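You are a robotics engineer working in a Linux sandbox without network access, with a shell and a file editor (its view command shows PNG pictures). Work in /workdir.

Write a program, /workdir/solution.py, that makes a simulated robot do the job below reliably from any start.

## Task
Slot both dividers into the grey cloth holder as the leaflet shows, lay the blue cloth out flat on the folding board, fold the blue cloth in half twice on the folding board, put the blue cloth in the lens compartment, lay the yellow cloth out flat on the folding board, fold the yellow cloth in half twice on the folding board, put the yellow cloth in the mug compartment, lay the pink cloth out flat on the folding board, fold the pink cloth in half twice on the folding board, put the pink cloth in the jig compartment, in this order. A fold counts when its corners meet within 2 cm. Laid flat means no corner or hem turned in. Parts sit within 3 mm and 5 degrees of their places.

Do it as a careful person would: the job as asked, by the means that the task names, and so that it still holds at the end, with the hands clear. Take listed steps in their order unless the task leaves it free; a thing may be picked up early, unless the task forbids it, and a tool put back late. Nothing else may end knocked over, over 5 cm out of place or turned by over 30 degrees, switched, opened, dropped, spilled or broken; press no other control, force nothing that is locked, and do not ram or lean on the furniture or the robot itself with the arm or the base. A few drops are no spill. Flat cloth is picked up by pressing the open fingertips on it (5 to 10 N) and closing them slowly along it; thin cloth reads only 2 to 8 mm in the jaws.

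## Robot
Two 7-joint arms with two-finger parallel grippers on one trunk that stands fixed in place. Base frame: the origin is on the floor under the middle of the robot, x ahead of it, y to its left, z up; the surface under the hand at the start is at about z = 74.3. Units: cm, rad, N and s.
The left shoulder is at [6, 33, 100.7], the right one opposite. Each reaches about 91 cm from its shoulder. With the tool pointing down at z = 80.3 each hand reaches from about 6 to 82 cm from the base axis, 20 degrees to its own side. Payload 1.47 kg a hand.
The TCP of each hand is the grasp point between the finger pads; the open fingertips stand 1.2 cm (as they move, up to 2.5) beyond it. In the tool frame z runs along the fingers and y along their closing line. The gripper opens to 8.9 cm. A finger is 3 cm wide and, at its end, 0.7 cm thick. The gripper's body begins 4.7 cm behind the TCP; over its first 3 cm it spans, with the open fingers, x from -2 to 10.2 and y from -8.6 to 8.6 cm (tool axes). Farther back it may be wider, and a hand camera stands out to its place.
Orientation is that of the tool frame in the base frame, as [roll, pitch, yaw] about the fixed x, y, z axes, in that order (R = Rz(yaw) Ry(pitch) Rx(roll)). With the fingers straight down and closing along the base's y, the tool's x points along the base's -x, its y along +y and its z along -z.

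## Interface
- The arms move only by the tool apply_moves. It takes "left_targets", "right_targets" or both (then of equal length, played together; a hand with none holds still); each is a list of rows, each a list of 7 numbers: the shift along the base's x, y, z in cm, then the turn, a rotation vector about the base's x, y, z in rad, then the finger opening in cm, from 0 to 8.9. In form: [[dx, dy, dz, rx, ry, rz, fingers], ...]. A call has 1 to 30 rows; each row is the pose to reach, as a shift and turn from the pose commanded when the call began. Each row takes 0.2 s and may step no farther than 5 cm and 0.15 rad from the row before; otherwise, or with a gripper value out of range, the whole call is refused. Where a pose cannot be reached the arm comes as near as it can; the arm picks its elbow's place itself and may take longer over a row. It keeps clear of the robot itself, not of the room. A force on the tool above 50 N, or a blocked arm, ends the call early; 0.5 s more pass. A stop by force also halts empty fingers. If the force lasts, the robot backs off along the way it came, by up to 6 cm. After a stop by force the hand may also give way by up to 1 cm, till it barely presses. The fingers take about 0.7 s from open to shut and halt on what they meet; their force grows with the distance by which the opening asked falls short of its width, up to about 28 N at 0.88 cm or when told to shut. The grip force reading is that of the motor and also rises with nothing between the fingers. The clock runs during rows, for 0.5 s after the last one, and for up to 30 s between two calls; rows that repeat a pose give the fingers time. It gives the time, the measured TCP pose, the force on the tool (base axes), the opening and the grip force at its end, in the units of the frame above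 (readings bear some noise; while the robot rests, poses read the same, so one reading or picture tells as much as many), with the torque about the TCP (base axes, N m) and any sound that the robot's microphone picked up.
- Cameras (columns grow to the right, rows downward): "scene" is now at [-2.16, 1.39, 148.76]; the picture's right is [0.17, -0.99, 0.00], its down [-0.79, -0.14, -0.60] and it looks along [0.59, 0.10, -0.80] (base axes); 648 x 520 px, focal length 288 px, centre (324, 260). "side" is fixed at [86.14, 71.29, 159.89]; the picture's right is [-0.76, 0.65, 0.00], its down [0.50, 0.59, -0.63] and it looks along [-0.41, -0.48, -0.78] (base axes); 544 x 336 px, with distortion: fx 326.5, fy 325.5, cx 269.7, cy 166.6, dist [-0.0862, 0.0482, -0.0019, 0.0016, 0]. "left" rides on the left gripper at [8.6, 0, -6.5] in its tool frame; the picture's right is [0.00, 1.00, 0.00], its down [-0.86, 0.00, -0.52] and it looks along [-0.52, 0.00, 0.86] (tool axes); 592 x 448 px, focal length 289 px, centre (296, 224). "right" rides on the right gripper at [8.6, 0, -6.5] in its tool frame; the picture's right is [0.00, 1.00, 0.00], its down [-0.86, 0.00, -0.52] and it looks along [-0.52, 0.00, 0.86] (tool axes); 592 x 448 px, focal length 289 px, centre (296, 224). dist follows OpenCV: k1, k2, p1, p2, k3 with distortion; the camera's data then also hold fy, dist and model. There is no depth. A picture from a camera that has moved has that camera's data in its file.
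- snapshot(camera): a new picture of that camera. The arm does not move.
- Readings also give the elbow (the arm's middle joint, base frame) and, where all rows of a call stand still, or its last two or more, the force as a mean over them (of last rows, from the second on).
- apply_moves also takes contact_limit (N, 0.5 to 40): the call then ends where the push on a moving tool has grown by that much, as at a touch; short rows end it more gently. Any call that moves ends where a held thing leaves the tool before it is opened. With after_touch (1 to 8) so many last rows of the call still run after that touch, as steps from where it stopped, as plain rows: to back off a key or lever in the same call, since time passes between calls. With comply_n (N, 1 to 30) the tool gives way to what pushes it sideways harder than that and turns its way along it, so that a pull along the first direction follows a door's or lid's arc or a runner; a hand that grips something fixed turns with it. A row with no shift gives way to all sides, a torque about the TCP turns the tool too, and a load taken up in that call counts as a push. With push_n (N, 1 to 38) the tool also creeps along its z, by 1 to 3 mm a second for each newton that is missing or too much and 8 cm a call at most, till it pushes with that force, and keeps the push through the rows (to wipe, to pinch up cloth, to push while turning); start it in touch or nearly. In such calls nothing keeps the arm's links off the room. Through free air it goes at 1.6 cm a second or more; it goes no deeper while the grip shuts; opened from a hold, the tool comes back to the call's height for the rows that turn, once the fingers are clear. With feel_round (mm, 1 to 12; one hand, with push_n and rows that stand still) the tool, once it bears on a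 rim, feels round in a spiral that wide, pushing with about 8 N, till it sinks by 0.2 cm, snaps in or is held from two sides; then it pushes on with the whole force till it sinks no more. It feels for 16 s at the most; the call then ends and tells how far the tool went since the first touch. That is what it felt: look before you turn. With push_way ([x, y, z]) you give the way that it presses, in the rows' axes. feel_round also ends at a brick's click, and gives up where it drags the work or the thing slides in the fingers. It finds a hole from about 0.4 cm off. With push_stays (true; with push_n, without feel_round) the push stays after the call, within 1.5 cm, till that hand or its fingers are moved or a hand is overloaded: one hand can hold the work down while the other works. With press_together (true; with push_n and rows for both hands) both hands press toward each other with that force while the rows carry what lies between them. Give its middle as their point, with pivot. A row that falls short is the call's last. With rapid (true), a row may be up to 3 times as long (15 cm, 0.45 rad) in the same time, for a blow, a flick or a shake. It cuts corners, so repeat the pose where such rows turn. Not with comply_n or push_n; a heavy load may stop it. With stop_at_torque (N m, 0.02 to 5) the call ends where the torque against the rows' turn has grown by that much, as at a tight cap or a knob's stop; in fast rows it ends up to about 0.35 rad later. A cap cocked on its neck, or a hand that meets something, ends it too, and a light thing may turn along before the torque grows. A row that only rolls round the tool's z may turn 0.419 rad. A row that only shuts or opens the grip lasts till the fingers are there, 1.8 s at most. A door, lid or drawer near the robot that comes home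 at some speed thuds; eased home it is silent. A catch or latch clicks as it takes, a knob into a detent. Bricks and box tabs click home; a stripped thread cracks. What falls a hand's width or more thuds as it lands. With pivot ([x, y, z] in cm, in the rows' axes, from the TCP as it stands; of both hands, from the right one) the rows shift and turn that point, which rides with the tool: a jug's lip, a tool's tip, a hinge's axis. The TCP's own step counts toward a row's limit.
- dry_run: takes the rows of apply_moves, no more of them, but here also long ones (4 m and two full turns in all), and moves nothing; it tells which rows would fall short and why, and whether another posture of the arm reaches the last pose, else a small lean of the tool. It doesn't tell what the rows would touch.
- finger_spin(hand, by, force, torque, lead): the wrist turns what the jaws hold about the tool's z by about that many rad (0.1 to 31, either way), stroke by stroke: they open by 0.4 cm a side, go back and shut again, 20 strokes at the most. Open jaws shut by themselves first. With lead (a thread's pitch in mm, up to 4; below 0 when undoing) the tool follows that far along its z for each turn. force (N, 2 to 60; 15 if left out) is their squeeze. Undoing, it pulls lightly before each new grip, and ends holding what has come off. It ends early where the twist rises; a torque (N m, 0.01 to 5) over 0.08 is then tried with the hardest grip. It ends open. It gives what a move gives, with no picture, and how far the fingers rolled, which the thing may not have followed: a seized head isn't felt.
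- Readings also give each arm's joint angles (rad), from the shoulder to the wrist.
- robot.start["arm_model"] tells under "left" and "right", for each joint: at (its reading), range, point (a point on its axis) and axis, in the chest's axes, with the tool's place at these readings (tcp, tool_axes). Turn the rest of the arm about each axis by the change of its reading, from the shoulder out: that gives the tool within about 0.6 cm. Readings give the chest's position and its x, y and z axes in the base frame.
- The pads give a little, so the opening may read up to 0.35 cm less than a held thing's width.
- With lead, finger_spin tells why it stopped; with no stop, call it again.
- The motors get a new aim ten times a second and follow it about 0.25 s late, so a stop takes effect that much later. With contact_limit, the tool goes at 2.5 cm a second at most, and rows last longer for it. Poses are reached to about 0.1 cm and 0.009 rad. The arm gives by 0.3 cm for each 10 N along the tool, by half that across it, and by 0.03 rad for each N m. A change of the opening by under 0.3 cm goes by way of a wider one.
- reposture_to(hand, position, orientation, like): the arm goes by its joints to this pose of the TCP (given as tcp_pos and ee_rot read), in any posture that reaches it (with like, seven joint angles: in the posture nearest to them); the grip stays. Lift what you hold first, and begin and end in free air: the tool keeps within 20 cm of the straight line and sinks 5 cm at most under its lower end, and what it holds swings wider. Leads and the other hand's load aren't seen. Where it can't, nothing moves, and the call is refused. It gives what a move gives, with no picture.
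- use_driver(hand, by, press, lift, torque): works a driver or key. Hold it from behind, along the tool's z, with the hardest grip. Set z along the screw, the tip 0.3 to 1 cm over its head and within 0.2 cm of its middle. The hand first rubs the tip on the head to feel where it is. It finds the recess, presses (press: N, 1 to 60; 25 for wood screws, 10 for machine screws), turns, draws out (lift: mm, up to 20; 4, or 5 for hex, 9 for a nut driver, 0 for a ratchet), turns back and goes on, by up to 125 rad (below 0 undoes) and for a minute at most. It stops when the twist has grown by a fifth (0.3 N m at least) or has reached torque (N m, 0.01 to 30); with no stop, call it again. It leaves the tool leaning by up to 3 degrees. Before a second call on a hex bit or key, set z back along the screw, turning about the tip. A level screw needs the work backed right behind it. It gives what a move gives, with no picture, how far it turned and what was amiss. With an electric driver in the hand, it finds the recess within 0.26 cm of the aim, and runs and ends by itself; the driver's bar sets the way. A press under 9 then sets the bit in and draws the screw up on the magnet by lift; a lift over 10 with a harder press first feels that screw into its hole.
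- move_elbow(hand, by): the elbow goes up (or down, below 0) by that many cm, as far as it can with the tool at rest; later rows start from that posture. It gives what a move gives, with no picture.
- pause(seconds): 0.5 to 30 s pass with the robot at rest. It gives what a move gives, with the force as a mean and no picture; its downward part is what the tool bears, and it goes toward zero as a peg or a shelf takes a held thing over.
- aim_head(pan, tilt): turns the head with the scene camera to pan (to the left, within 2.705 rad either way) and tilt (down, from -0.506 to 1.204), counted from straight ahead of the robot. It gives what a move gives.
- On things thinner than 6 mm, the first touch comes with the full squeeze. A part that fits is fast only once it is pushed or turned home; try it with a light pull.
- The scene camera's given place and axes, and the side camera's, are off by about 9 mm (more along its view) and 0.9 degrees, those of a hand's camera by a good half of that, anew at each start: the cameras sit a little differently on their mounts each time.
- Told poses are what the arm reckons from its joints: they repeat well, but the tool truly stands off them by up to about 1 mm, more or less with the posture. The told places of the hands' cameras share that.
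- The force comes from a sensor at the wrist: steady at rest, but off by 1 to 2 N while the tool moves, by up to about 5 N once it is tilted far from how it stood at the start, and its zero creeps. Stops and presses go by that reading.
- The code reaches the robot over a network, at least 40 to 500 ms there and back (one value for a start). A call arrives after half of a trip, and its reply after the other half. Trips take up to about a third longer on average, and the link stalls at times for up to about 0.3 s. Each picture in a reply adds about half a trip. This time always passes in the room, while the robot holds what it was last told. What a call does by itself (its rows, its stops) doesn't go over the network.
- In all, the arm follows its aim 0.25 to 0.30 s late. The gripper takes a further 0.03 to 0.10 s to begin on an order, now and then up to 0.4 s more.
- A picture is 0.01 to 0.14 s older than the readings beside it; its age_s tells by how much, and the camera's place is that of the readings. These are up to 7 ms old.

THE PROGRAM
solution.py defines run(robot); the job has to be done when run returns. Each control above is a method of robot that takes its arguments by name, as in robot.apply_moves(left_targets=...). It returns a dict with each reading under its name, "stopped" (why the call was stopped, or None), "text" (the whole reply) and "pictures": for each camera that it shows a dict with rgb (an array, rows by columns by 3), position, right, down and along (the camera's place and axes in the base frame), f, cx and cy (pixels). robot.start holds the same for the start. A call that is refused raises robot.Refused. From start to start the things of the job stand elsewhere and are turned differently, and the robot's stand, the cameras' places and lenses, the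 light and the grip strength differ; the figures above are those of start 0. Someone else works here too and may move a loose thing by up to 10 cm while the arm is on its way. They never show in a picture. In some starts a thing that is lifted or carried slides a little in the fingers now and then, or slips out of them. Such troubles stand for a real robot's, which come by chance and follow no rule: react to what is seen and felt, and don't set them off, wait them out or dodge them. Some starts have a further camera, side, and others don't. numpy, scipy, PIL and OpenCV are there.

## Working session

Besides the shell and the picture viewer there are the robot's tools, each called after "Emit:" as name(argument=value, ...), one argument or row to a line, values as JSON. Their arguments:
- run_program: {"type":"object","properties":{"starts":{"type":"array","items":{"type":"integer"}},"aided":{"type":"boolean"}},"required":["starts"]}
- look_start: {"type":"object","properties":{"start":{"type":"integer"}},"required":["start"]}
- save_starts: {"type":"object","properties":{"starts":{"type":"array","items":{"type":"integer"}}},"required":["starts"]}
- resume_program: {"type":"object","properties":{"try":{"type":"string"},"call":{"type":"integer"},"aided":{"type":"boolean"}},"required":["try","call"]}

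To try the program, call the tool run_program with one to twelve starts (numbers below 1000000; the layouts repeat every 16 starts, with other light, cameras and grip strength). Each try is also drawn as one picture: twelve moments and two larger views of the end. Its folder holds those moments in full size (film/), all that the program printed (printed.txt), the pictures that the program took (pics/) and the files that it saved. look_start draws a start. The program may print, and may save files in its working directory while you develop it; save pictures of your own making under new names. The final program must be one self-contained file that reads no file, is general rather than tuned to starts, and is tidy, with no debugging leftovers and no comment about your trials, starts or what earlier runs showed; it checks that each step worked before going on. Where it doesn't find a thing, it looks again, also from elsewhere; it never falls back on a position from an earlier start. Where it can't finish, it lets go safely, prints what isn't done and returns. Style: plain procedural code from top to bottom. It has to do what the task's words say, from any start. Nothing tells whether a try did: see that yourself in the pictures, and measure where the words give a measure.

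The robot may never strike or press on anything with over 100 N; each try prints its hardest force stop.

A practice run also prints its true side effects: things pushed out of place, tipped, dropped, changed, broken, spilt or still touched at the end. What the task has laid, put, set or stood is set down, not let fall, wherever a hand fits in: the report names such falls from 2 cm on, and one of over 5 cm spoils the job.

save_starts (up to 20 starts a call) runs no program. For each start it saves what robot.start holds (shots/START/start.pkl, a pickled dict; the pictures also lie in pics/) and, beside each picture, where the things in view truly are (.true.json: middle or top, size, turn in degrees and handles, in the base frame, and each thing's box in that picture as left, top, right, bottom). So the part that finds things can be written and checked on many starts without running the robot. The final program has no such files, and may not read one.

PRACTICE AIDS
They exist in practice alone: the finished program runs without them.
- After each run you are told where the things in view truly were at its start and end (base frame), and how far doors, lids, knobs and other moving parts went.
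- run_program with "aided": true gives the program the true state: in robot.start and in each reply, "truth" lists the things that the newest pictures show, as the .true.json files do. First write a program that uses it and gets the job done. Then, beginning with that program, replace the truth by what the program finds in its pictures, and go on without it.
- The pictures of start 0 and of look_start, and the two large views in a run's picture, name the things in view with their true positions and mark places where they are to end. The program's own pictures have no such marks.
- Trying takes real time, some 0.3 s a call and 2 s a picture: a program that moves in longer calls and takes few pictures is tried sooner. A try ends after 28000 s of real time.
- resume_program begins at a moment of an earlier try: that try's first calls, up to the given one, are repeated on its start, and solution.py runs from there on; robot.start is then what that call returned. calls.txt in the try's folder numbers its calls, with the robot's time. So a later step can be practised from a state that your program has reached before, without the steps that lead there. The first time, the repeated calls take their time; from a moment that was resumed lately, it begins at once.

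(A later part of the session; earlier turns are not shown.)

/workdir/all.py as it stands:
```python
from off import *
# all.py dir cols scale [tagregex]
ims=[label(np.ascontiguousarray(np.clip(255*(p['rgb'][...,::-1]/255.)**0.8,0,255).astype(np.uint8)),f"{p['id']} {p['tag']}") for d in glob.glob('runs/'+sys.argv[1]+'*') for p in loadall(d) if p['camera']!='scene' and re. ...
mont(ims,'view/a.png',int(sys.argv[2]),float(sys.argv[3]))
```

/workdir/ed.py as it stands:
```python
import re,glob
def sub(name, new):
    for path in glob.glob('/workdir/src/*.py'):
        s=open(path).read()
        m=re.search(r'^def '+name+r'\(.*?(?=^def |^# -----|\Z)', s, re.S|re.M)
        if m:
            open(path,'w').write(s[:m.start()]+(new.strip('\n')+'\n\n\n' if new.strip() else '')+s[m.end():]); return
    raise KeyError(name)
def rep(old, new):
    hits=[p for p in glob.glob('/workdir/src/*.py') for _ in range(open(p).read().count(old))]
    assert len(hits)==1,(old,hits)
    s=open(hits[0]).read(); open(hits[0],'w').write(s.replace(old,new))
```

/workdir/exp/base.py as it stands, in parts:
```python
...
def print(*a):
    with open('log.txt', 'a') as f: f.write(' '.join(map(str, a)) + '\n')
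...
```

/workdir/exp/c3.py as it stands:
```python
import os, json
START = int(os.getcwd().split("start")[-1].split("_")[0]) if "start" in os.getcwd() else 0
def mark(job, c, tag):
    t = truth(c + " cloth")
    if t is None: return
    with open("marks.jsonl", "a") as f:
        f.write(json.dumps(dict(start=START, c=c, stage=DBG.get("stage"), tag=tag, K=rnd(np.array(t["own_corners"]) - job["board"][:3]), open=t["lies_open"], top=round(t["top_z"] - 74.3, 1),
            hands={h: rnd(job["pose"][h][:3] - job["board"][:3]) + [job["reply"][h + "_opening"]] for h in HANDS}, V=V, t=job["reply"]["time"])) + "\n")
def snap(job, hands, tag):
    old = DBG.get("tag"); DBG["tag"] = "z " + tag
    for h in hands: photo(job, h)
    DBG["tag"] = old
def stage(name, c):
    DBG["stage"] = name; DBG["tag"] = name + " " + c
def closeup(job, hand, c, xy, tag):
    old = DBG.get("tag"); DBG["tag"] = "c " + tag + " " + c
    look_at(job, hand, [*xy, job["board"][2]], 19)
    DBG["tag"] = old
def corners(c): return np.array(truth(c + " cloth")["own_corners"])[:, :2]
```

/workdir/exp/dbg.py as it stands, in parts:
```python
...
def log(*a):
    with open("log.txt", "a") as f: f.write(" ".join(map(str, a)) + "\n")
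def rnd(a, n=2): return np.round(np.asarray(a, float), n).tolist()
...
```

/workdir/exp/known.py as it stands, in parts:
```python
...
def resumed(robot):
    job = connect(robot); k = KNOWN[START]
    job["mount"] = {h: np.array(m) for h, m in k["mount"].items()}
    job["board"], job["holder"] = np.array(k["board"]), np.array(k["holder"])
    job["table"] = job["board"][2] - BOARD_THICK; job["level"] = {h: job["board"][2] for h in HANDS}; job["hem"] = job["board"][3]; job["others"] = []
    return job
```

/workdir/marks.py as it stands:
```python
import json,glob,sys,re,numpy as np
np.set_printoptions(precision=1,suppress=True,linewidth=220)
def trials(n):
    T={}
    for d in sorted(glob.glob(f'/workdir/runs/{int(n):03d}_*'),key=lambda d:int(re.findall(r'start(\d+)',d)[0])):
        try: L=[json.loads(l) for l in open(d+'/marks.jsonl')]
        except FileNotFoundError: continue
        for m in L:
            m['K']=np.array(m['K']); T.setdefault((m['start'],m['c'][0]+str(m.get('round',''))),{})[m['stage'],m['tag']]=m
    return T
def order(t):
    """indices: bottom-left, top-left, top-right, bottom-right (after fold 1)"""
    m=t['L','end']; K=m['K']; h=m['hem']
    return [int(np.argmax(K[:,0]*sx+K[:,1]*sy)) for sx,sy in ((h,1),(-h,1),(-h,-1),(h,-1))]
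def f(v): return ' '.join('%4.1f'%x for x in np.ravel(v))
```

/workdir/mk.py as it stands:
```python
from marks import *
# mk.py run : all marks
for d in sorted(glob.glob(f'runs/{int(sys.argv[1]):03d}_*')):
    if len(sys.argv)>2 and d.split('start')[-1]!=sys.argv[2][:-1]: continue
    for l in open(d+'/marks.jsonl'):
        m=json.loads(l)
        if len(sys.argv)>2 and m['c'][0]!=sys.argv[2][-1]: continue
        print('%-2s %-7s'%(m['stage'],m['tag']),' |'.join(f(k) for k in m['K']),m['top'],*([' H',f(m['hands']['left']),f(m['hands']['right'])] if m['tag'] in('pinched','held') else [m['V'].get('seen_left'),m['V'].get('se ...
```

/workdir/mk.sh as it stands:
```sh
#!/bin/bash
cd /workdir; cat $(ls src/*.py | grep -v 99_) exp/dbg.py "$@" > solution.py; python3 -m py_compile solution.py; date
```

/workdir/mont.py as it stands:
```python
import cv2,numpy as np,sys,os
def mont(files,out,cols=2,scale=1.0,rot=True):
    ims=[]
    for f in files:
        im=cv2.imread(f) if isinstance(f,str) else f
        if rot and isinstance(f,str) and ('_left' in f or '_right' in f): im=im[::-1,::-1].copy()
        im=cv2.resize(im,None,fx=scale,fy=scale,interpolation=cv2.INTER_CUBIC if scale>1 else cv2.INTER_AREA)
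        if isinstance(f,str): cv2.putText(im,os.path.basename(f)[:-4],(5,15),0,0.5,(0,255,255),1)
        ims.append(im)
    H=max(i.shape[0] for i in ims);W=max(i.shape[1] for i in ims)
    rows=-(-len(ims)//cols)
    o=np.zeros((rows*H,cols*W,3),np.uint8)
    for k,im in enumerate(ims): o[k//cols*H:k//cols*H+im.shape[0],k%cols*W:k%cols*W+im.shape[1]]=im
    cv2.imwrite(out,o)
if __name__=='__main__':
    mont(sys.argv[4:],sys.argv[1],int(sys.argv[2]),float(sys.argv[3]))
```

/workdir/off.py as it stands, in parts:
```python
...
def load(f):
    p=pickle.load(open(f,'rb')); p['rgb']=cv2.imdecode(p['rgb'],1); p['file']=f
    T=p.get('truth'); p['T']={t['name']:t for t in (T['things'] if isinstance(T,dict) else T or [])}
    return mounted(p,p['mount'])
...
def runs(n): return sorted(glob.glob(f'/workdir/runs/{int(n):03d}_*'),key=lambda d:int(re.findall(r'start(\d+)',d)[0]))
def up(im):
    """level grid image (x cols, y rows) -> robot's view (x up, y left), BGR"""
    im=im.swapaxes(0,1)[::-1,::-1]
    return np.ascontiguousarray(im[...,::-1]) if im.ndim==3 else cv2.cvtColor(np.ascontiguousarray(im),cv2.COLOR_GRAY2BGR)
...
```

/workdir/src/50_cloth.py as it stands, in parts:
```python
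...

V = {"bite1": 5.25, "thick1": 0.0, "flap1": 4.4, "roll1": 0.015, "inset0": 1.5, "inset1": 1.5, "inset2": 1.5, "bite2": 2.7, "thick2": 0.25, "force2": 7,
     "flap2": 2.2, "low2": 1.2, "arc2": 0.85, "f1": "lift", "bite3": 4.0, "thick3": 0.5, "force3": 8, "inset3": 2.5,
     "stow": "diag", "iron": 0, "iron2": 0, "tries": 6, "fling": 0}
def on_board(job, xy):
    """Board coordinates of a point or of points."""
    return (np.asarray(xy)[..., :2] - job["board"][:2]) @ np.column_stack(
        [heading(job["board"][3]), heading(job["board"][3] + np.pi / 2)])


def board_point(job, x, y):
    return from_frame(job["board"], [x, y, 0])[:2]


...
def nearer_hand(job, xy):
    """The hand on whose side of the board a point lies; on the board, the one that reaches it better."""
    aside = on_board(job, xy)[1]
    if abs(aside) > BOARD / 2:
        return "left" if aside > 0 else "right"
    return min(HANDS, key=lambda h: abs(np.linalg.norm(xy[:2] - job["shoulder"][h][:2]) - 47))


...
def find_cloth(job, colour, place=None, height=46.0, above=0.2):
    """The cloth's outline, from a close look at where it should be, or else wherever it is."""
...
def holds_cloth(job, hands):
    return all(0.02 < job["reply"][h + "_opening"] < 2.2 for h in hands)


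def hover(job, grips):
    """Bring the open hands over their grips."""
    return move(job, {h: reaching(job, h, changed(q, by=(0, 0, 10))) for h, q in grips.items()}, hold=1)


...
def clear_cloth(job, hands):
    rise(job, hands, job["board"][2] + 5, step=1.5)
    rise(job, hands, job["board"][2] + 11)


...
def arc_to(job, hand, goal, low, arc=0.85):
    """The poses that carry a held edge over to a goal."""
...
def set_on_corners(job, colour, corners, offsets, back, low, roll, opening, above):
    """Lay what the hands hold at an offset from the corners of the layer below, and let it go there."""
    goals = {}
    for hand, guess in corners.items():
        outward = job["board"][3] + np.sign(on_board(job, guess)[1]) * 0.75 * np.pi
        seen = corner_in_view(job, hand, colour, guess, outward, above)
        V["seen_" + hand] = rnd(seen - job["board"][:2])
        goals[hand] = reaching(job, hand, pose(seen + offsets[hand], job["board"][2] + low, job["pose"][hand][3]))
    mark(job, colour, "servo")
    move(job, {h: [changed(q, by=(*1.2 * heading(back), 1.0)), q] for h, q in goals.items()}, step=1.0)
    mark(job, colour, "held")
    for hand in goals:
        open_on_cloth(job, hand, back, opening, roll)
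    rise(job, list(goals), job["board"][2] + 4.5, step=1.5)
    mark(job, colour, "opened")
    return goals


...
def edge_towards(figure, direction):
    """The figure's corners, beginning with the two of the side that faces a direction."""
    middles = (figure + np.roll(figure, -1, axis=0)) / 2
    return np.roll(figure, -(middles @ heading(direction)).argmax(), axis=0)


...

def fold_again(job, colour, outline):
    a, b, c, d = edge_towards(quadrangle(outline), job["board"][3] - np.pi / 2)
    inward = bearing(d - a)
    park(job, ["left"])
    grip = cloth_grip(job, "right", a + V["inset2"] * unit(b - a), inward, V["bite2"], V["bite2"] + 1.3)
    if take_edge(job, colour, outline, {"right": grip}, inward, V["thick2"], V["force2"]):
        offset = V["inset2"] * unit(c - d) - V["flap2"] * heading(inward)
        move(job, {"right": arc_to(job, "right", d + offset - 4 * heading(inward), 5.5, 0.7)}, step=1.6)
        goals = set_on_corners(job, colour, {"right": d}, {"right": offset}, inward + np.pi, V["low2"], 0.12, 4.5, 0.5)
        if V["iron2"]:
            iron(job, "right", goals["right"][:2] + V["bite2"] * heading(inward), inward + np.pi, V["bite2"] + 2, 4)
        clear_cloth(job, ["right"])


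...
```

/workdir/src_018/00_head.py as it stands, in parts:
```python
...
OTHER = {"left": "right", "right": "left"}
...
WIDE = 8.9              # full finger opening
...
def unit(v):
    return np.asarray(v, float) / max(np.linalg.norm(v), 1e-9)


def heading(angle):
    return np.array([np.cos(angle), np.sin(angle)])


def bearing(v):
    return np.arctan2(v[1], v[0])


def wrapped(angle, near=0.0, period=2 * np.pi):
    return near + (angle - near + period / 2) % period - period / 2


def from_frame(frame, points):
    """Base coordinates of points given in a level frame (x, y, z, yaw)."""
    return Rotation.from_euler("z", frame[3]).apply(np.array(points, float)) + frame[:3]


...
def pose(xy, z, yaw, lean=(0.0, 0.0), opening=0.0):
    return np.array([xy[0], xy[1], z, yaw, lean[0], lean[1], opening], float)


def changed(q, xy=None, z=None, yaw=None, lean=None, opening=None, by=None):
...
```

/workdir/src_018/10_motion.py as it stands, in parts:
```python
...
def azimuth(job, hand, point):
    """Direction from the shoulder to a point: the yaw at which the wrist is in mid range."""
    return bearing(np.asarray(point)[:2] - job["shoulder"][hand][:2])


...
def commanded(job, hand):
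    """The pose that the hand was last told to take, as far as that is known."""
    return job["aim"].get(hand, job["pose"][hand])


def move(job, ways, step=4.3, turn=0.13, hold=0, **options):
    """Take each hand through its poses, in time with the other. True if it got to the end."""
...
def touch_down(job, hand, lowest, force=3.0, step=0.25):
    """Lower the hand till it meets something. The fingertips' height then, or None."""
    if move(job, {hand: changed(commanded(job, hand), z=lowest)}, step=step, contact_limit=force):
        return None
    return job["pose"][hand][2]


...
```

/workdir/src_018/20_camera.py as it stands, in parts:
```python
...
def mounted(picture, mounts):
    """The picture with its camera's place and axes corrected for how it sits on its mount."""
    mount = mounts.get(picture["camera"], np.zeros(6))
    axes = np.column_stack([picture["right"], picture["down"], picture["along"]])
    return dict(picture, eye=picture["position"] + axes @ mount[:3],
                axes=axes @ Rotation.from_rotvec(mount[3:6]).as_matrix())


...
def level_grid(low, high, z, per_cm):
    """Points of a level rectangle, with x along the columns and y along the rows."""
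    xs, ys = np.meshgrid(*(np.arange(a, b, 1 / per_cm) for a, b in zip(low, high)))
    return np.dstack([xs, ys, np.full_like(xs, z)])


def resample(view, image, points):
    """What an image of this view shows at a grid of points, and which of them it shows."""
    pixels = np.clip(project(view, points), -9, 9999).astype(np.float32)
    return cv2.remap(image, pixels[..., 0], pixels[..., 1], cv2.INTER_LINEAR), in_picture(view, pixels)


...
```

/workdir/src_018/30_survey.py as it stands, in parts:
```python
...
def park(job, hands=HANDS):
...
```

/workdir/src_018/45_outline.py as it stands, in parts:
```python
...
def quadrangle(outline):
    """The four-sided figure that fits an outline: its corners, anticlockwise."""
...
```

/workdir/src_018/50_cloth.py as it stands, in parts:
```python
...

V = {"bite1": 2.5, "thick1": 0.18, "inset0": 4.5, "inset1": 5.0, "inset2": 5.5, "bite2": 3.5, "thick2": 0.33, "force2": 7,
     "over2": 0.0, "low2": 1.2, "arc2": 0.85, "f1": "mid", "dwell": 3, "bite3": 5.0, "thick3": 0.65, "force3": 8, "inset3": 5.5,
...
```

View /workdir/view/a.png

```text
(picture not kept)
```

```bash
cd /workdir
python3 - <<'E'
from off import *
for d in runs(18):
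    out=[]
    for f in sorted(glob.glob(d+'/p[0-9]*.pkl'))[2:12]:
        p=load(f); 
        if p['camera']=='scene': continue
        K=load(sorted(glob.glob(d+'/p[0-9]*.pkl'))[-1]); p=mounted(p,K['mount']); b=K['known']['board']
        g=level_grid((-28,-12),(-16.7,12),-0.3,10)
        im,seen=resample(p,p['rgb'].astype(np.float32),from_frame(b,g.reshape(-1,3)).reshape(g.shape))
        pr=np.median(np.diff(gaussian_filter1d(im.mean(2),1.5,axis=1),axis=1),axis=0)
        out.append(g[0,pr.argmax(),0]+0.05)
    print(d[-8:],b,np.array(out))
E
python3 - <<'E'
from ed import *
sub('draw_up','''
def shove(job, hand, middle, along, goal, turn, opening=8.5, force=6):
    """Press two fingertips, one behind the other along a direction, on the cloth and slide and turn it."""
    park(job, [OTHER[hand]])
    yaw = wrapped(along + np.pi / 2, azimuth(job, hand, goal) - turn / 2, np.pi)
    first = pose(middle, job["board"][2], yaw, opening=opening)
    if hover(job, {hand: first}) and move(job, {hand: changed(commanded(job, hand), z=first[2] + 3)}):
        touch_down(job, hand, first[2] - 1.5, force=2, step=0.4)
        last = changed(job["pose"][hand], by=(*goal - middle, 0, turn))
        move(job, {hand: [job["pose"][hand]] * 2 + [last]}, step=0.8, turn=0.08, push_n=force, push_way=[0, 0, -1])
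    clear_cloth(job, [hand])


def scoop(job, hand, point, yaw, depth=3.0, roll=0.5, pitch=0.0):
    """Grip the cloth flat where it hangs over the table's edge: one finger lifts it from below, the other shuts on it."""
    ahead, table = heading(job["board"][3]), job["table"]
    over = job["front"] - on_board(job, point)[0]
    lean = roll * ahead + pitch * heading(job["board"][3] - np.pi / 2)

    def lower_tip_at(x, z, opening):
        return pose(point + (x + opening / 2 * np.cos(roll)) * ahead, table + z + opening / 2 * np.sin(roll), yaw, lean, opening)

    under, low = depth * np.sin(roll), -depth * np.cos(roll)
    wide = min((0.8 - low) / np.sin(roll), WIDE)
    move(job, {hand: [lower_tip_at(-1, 8, wide), lower_tip_at(-1, 2, wide)]}, hold=1)
    snap(job, [hand], "a")
    move(job, {hand: [lower_tip_at(-0.6, -0.6, wide), lower_tip_at(under - 0.6, low, wide), lower_tip_at(under, low, wide)]}, step=0.5, contact_limit=8)
    snap(job, [hand], "b")
    move(job, {hand: [lower_tip_at(over - 0.4, 0.7, wide), lower_tip_at(over + 0.1, 1.0, wide)]}, step=0.5, contact_limit=8)
    snap(job, [hand], "c")
    move(job, {hand: lower_tip_at(over + 0.1, 1.3, 0)}, step=0.4, hold=2)
    snap(job, [hand], "d")
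    return holds_cloth(job, [hand])
''')
sub('fold_again','''
def bring_to_edge(job, colour, outline, side, aside, above):
    """Turn and slide the folded cloth till the side that faces a direction hangs over the table's edge."""
    for _ in range(4):
        figure = a, b, c, d = edge_towards(quadrangle(outline), side)
        middle, outward = figure.mean(axis=0), (a + b - c - d) / 2
        turn = wrapped(job["board"][3] + np.pi - bearing(outward))
        goal = board_point(job, job["front"] - 2.6 + np.linalg.norm(outward) / 2, aside)
        log("@edge", rnd(turn), rnd(goal - middle), rnd(on_board(job, figure), 1))
        if abs(turn) < 0.1 and abs(on_board(job, goal)[0] - on_board(job, middle)[0]) < 0.5:
            break
        shove(job, nearer_hand(job, goal), middle, bearing(outward) + (np.linalg.norm(outward) < 20) * np.pi / 2, goal, turn)
        outline = find_cloth(job, colour, goal, 38, above)
        mark(job, colour, "shoved")
        side = job["board"][3] + np.pi
    return figure


def fold_again(job, colour, outline):
    ahead = job["board"][3]
    a, b, c, d = bring_to_edge(job, colour, outline, ahead + np.pi / 2, np.clip(on_board(job, (0, -5))[1], -8, 8), 0.4)
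    inset = V["inset2"]
    if scoop(job, "left", b + inset * unit(a - b), ahead - np.pi / 2):
        mark(job, colour, "pinched")
        offset = inset * unit(d - c) - V["flap2"] * heading(ahead)
        way = arc_to(job, "left", c + offset - 4 * heading(ahead), 6.5, 0.7)
        first = job["pose"]["left"][4:6]
        move(job, {"left": [changed(q, lean=first * (1 - t)) for q, t in zip(way, np.minimum(np.linspace(0.2, 2, len(way)), 1))]}, step=1.6)
        set_on_corners(job, colour, {"left": c}, {"left": offset}, ahead + np.pi, V["low2"], 0.12, 3.0, 0.5)
    clear_cloth(job, ["left"])
''')
rep('outward = job["board"][3] + np.sign(on_board(job, guess)[1]) * 0.75 * np.pi','outward = job["board"][3] + bearing(-np.sign(on_board(job, job["board"][:2] + offsets[hand])))')
rep('"inset2": 1.5','"inset2": 5.5'); rep('"flap2": 2.2','"flap2": 2.8')
E
cat > exp/e13.py <<'E'
def run(robot):
    job = resumed(robot); b = job["board"]; c = "blue"; job["front"] = -19.0
    stage("F1", c); o = find_cloth(job, c, b[:2] - [5, 0], 38, 0.5); mark(job, c, "end")
    stage("F2", c); fold_again(job, c, o)
    o = find_cloth(job, c, job["pose"]["left"][:2] - [4, 0], 30, 0.8); mark(job, c, "end")
E
./mk.sh exp/c3.py exp/known.py exp/e13.py
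```

```text
8_start0 [50.02 13.36 74.33 -0.  ] [-18.75 -18.95 -18.85 -18.95 -19.05 -18.85 -19.05 -18.95 -27.95 -27.95]
8_start1 [50.08 -1.57 74.29 -0.  ] [-19.15 -19.05 -19.05 -19.05 -18.85 -18.95 -18.95 -18.95 -18.85 -27.95]
8_start2 [ 40.01 -21.52  74.32   0.  ] [-18.75 -18.95 -18.75 -18.85 -19.15 -19.05 -19.05 -18.95 -19.15 -27.95]
8_start3 [49.99 13.46 74.3  -0.  ] [-18.85 -18.95 -18.85 -18.85 -18.95 -18.95 -18.95 -19.05 -18.85 -27.95]
8_start4 [44.98 -6.27 74.28  0.  ] [-18.95 -18.95 -18.95 -18.95 -18.95 -18.85 -18.95 -18.95 -21.75 -27.95]
8_start5 [44.91  3.38 74.29  0.  ] [-18.95 -19.05 -18.95 -19.05 -18.95 -18.85 -18.95 -18.85 -18.75 -27.95]
8_start6 [49.95  3.49 74.29 -0.  ] [-19.15 -19.05 -19.05 -19.05 -18.95 -18.95 -18.95 -18.95 -27.95 -27.95]
8_start7 [44.96 -1.48 74.25  0.  ] [-18.95 -18.85 -18.95 -18.75 -18.95 -19.05 -18.95 -19.05 -18.75 -27.95]
8_start8 [44.9   3.46 74.29 -0.  ] [-18.95 -19.05 -18.95 -19.05 -18.95 -18.85 -18.95 -18.85 -18.95 -27.95]
8_start9 [45.06  3.49 74.32  0.  ] [-18.95 -19.05 -18.95 -19.05 -18.95 -18.85 -18.95 -18.95 -18.75 -27.95]
_start10 [44.97  3.46 74.3   0.  ] [-18.95 -18.95 -18.95 -18.95 -18.95 -18.95 -18.95 -18.95 -18.85 -27.95]
_start11 [44.88  3.42 74.22 -0.  ] [-19.25 -18.95 -19.25 -18.95 -18.85 -18.95 -18.95 -18.95 -18.85 -27.95]
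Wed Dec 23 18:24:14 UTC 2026
```

Emit:
resume_program(
  try="020_start2",
  call=112,
  aided=true,
)

```text
start 2: the program ran to its end; ended at 267 s after 22 calls; force stops 0; side effects: none; picture: runs/022_start2/film.png
truly, at the start (base frame, cm): green divider middle [59.0, -21.5, 76.6], turned -90.0 degrees; orange divider middle [63.0, -21.5, 76.6], turned -90.0 degrees; blue cloth middle [33.3, 11.3, 75.5], its own corners [[40.1, 2.5, 77.0], [45.5, 19.4, 74.2], [25.6, 20.7, 74.1], [27.1, 0.8, 74.3]], 44% lying open; folding board top [40.0, -21.5, 74.3], turned 90.0 degrees; lens compartment top [33.9, -49.9, 74.4], turned 90.0 degrees; yellow cloth middle [44.8, 8.5, 75.5], its own corners [[39.1, -0.5, 74.1], [48.6, -0.4, 74.1], [50.0, 15.8, 74.1], [39.6, 14.1, 74.1]], 31% lying open; mug compartment top [33.9, -67.1, 74.4], turned 90.0 degrees; pink cloth middle [63.1, 11.5, 74.2], its own corners [[75.2, -3.1, 74.1], [77.8, 22.6, 74.2], [51.7, 25.6, 74.1], [49.7, 0.0, 76.1]], 100% lying open; jig compartment top [51.1, -49.9, 74.4], turned 90.0 degrees; leaflet middle [75.1, -25.8, 87.3], turned -92.0 degrees
truly, at the end (base frame, cm): green divider middle [59.0, -21.5, 76.6], turned -90.0 degrees; orange divider middle [63.0, -21.5, 76.6], turned -90.0 degrees; blue cloth middle [31.2, -13.1, 74.5], its own corners [[43.9, -20.5, 74.4], [18.4, -19.3, 74.7], [19.1, -18.4, 74.0], [42.9, -18.8, 75.3]], 52% lying open; folding board top [40.0, -21.5, 74.3], turned 90.0 degrees; lens compartment top [33.9, -49.9, 74.4], turned 90.0 degrees; yellow cloth middle [44.7, 8.0, 75.4], its own corners [[44.3, -1.5, 74.1], [48.8, -0.4, 74.1], [50.1, 16.1, 74.1], [38.2, 12.1, 74.2]], 32% lying open; mug compartment top [33.9,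 -67.1, 74.4], turned 90.0 degrees; pink cloth middle [63.1, 11.5, 74.1], its own corners [[75.2, -3.1, 74.1], [77.8, 22.6, 74.2], [51.7, 25.6, 74.1], [49.9, 0.0, 76.2]], 100% lying open; jig compartment top [51.1, -49.9, 74.4], turned 90.0 degrees
```

```bash
cd /workdir && python3 mk.py 22 && grep '!!\|^@\|scoop' runs/022*/log.txt | cut -c1-260; python3 all.py 022 5 0.54
```

```text
F1 end     -14.4 -14.0  0.1 |-12.8 11.4  1.1 |-11.9 10.7  0.3 |-12.7 -12.9  1.1 1.6
F2 shoved   3.9  1.0  0.1 |-21.6  2.2  0.4 |-20.9  3.1 -0.3 | 2.9  2.7  1.0 1.6
F2 end      3.9  1.0  0.1 |-21.6  2.2  0.4 |-20.9  3.1 -0.3 | 2.9  2.7  1.0 1.6
@edge 1.6 [-1.66, 9.35] [[-0.6, 11.9], [-12.9, 11.0], [-14.0, -13.9], [-1.0, -14.4]]
  #7 [clear_cloth>rise] t=249.8 | l [31.21, -13.67, 74.88, -1.57, 0.0, -0.0] F=[-0.3, 0.3, 0.1] o=8.43 g=0.0 !! stopped in row 3 (left hand): the held thing left the tool; the commanded pose is now the measured one
@edge 0.01 [-0.12, 0.01] [[-22.0, 14.2], [-21.0, 2.2], [3.9, 1.3], [4.2, 14.3]]
  #11 [fold_again>scoop] t=255.7 | l [20.66, -13.85, 77.64, -1.57, 0.5, 0.0] F=[-0.6, 0.5, -0.1] o=7.17 g=0.1
  #13 [fold_again>scoop] t=257.6 | l [21.07, -13.9, 75.56, -1.57, 0.5, 0.0] F=[-0.2, 0.4, 0.0] o=7.17 g=0.0 !! left hand out of reach, approached as far as the arm can: row 6 (row 6: the arm would meet the robot's body; short by 0.5 cm and 0.0 rad)
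  #15 [fold_again>scoop] t=260.0 | l [24.22, -13.87, 76.77, -1.57, 0.5, 0.0] F=[-1.0, 0.6, -0.3] o=7.17 g=0.0
  #17 [fold_again>scoop] t=262.9 | l [21.09, -13.92, 75.34, -1.57, 0.5, -0.0] F=[-0.3, 0.5, -0.2] o=0.0 g=22.2
```

View /workdir/view/a.png

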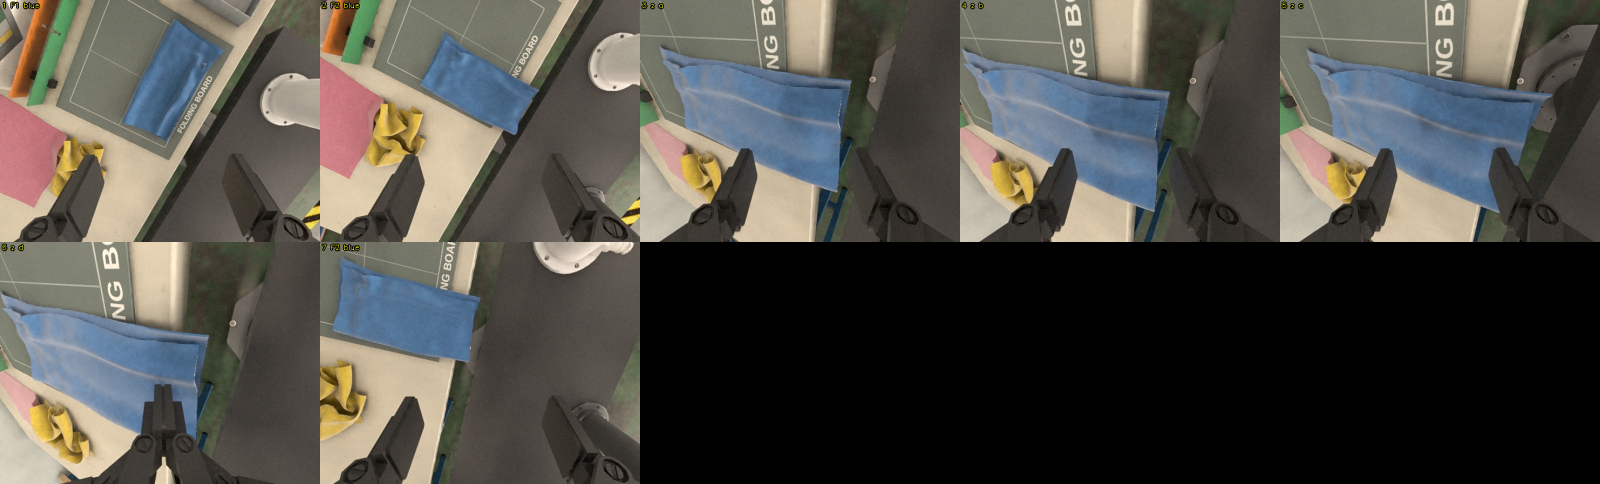

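```bash
cd /workdir && ls && wc -l src/* && cat src/00_head.py src/10_motion.py
```

```text
__pycache__
all.py
at.sh
colstat.py
ed.py
exp
f1.py
f2.py
flat.py
flat2.py
last.sh
lg.py
marks.py
mk.py
mk.sh
mont.py
off.py
pics
pics.py
res.py
runs
seq.py
shape.py
shots
solution.py
src
src_017
src_018
stages.py
start0
t1.py
t2.py
t_cal.py
t_cal2.py
view
zoom.py
  103 src/00_head.py
  125 src/10_motion.py
   89 src/20_camera.py
  204 src/30_survey.py
  203 src/40_dividers.py
  118 src/45_outline.py
  526 src/50_cloth.py
 1368 total
"""Slot two dividers into the cloth holder, then lay out, fold and stow three cloths.

A hand pose is the vector (x, y, z, yaw, lean x, lean y, opening): the place of the shut
fingertips, the direction in which the hand camera stands out, the angle by which the
fingers point away from straight down, and the finger opening. Units are cm, rad and N.
"""
import contextlib
import itertools

import cv2
import numpy as np
from scipy.ndimage import gaussian_filter1d, maximum_filter1d
from scipy.optimize import least_squares
from scipy.spatial.transform import Rotation

# The robot.
HANDS = ("left", "right")
SIDE = {"left": 1, "right": -1}
OTHER = {"left": "right", "right": "left"}
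TIP = 2.45              # shut fingertips beyond the TCP
WIDE = 8.9              # full finger opening
FINGER = 3.0            # width of a finger
HAND_LENGTH = 27.15     # fingertips to wrist, along the tool
WRIST_OFFSET = 7.6      # tool axis to wrist
ARM_LENGTH = 64.9       # shoulder to wrist, stretched
CAMERA_AT = np.array([8.6, 0.0, -6.5 - TIP])    # from the fingertips, in tool axes

# The things.
WORK_LEVEL = 74.3       # rough height of the work surface, till it has been touched
BOARD = 32.0
BOARD_THICK = 0.3
CLOTH = 26.0
GRID = 13.23            # spacing of the white lines on the folding board
HOLDER = 34.2
HOLDER_FLOOR = 0.1      # above the top of the board
DIVIDER_LENGTH = 33.8
DIVIDER_THICK = 0.4
DIVIDER_HEIGHT = 4.5
DIP = 0.11              # tilt at which a divider's first end goes into its slot
SLOTS = {"green": np.pi / 2, "orange": 0.0}     # in the leaflet's order, as yaw in the holder
SEARCH_PLACES = [(0, 0, 0), (0, 32, 0), (20, 32, 0), (0, 55, 0), (0, -37, 0), (20, 0, 0)]       # round the board
LABELS = {"blue": (-8.6, 8.6, 0), "yellow": (-8.6, -8.6, 0), "pink": (8.6, 8.6, 0)}
HUES = {"blue": (214, 22), "yellow": (46, 15), "pink": (350, 22), "green": (137, 28), "orange": (21, 10)}
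TINTS = {"blue": (-1, 0, 1), "yellow": (0.4, 0.6, -1.2), "pink": (1, -1.5, 0.5)}      # weights of red, green, blue


class Unfinished(Exception):
    """A step of the job could not be completed."""


# ---------------------------------------------------------------- geometry

def unit(v):
    return np.asarray(v, float) / max(np.linalg.norm(v), 1e-9)


def heading(angle):
    return np.array([np.cos(angle), np.sin(angle)])


def bearing(v):
    return np.arctan2(v[1], v[0])


def wrapped(angle, near=0.0, period=2 * np.pi):
    return near + (angle - near + period / 2) % period - period / 2


def from_frame(frame, points):
    """Base coordinates of points given in a level frame (x, y, z, yaw)."""
    return Rotation.from_euler("z", frame[3]).apply(np.array(points, float)) + frame[:3]


def into_frame(frame, points):
    return Rotation.from_euler("z", -frame[3]).apply(np.array(points, float) - frame[:3])


def pose(xy, z, yaw, lean=(0.0, 0.0), opening=0.0):
    return np.array([xy[0], xy[1], z, yaw, lean[0], lean[1], opening], float)


def changed(q, xy=None, z=None, yaw=None, lean=None, opening=None, by=None):
    q = np.array(q, float)
    for where, value in ((slice(0, 2), xy), (2, z), (3, yaw), (slice(4, 6), lean), (6, opening)):
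        if value is not None:
            q[where] = value
    if by is not None:
        q[:len(by)] += by
    return q


def tool_axes(q):
    turn = Rotation.from_rotvec([q[5], -q[4], 0]) * Rotation.from_euler("z", q[3])
    return turn.as_matrix() * [1, -1, -1]


def pose_of(tip, axes, near_yaw, opening):
    down = axes[:, 2]
    lean = unit(down[:2]) * np.arctan2(np.hypot(*down[:2]), -down[2])
    out = Rotation.from_rotvec([-lean[1], lean[0], 0]).apply(axes[:, 0].copy())
    return pose(tip, tip[2], wrapped(bearing(out), near_yaw), lean, opening)


# ---------------------------------------------------------------- moving

def connect(robot):
    """The record of all that is known of the robot and the things."""
    start = robot.start
    job = {"robot": robot, "pose": {}, "aim": {}, "shoulder": {}, "mount": {}}
    job["opening"] = {h: min(start[h + "_opening"], WIDE) for h in HANDS}
    for hand in HANDS:
        joint = np.array(start["arm_model"][hand]["point"][0])
        job["shoulder"][hand] = start["chest position"] + joint @ np.array(start["chest axes"])
    take_readings(job, start)
    return job


def take_readings(job, reply):
    job["reply"] = reply
    for hand in HANDS:
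        axes = Rotation.from_euler("xyz", reply[hand + "_ee_rot"]).as_matrix()
        tip = reply[hand + "_tcp_pos"] + TIP * axes[:, 2]
        near = azimuth(job, hand, tip) + SIDE[hand] * reply[hand + "_joint angles"][6]
        job["pose"][hand] = pose_of(tip, axes, near, job["opening"][hand])
    return reply


def azimuth(job, hand, point):
    """Direction from the shoulder to a point: the yaw at which the wrist is in mid range."""
    return bearing(np.asarray(point)[:2] - job["shoulder"][hand][:2])


def stretch(job, hand, q):
    """Distance from the shoulder to the wrist at a pose."""
    down = tool_axes(q)[:, 2]
    span = q[:3] - HAND_LENGTH * down - job["shoulder"][hand]
    along = span @ down
    return np.hypot(along, np.linalg.norm(span - along * down) - WRIST_OFFSET)


def within_reach(job, hand, q):
    """The pose, leaning no more than the arm needs to get there."""
    q = np.array(q, float)
    for _ in range(25):
        if stretch(job, hand, q) < ARM_LENGTH - 2.5:
            break
        q[4:6] += 0.03 * heading(azimuth(job, hand, q))
    return q


def fell_short(reply):
    return bool(reply["stopped"]) or "out of reach" in reply["text"]


def send(job, rows, **options):
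    for hand in rows:
        job["opening"][hand] = rows[hand][-1][6]
        job["aim"].pop(hand, None)
    targets = {h + "_targets": np.array(rows[h], float).tolist() for h in rows}
    return take_readings(job, job["robot"].apply_moves(**targets, **options))


def row_between(start, end):
    first, last = tool_axes(start), tool_axes(end)
    shift = end[:3] - start[:3] - TIP * (last - first)[:, 2]
    return [*shift, *Rotation.from_matrix(last @ first.T).as_rotvec(), np.clip(end[6], 0, WIDE)]


def commanded(job, hand):
    """The pose that the hand was last told to take, as far as that is known."""
    return job["aim"].get(hand, job["pose"][hand])


def move(job, ways, step=4.3, turn=0.13, hold=0, **options):
    """Take each hand through its poses, in time with the other. True if it got to the end."""
    ways = {h: np.vstack([commanded(job, h), way]) for h, way in ways.items()}
    legs = np.diff(np.array(list(ways.values())), axis=1)
    counts = np.maximum(np.linalg.norm(legs[..., :3], axis=2) / step,
                        np.linalg.norm(legs[..., 3:6], axis=2) / turn).max(axis=0)
    times = [i + k / n for i, n in enumerate(counts.astype(int) + 1) for k in range(1, n + 1)]
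    times += times[-1:] * hold
    for part in np.array_split(times, (len(times) + 29) // 30):
        poses = {h: np.transpose([np.interp(part, range(len(way)), c) for c in way.T]) for h, way in ways.items()}
        rows = {h: [row_between(commanded(job, h), q) for q in poses[h]] for h in ways}
        if fell_short(send(job, rows, **options)):
            return False
        for hand in ways:
            lag = job["pose"][hand] - poses[hand][-1]
            if np.abs(lag[:3]).max() < 0.25 and np.abs(lag[3:6]).max() < 0.025:
                job["aim"][hand] = poses[hand][-1] + 0.4 * lag
    return True


def set_fingers(job, hands, opening, rows=1, **options):
    """Open or shut the fingers evenly over some rows, with the arms at rest."""
    steps = {h: np.linspace(job["opening"][h], opening, rows + 1)[1:] for h in hands}
    return send(job, {h: [[0] * 6 + [w] for w in steps[h]] for h in hands}, **options)


def force_on(job, hand):
    return np.array(job["reply"][hand + "_wrist_force"])


def touch_down(job, hand, lowest, force=3.0, step=0.25):
    """Lower the hand till it meets something. The fingertips' height then, or None."""
    if move(job, {hand: changed(commanded(job, hand), z=lowest)}, step=step, contact_limit=force):
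        return None
    return job["pose"][hand][2]


def rise(job, hands, z, **options):
    move(job, {h: changed(commanded(job, h), z=max(z, job["pose"][h][2])) for h in hands}, **options)


def untwist(job, hand):
    """Bring an arm that has wound itself up back to its plain posture, with the hand where it is."""
    joints = job["reply"][hand + "_joint angles"]
    if abs(joints[2]) > 1.2 or abs(joints[4]) > 1.2:
        q = job["pose"][hand]
        ahead = azimuth(job, hand, q)
        like = [ahead, 0, 0, joints[3], 0, abs(joints[5]), SIDE[hand] * (q[3] - ahead)]
        with contextlib.suppress(job["robot"].Refused):
            take_readings(job, job["robot"].reposture_to(
                hand=hand, position=job["reply"][hand + "_tcp_pos"], orientation=job["reply"][hand + "_ee_rot"],
                like=[float(angle) for angle in like]))
            job["aim"].pop(hand, None)
```

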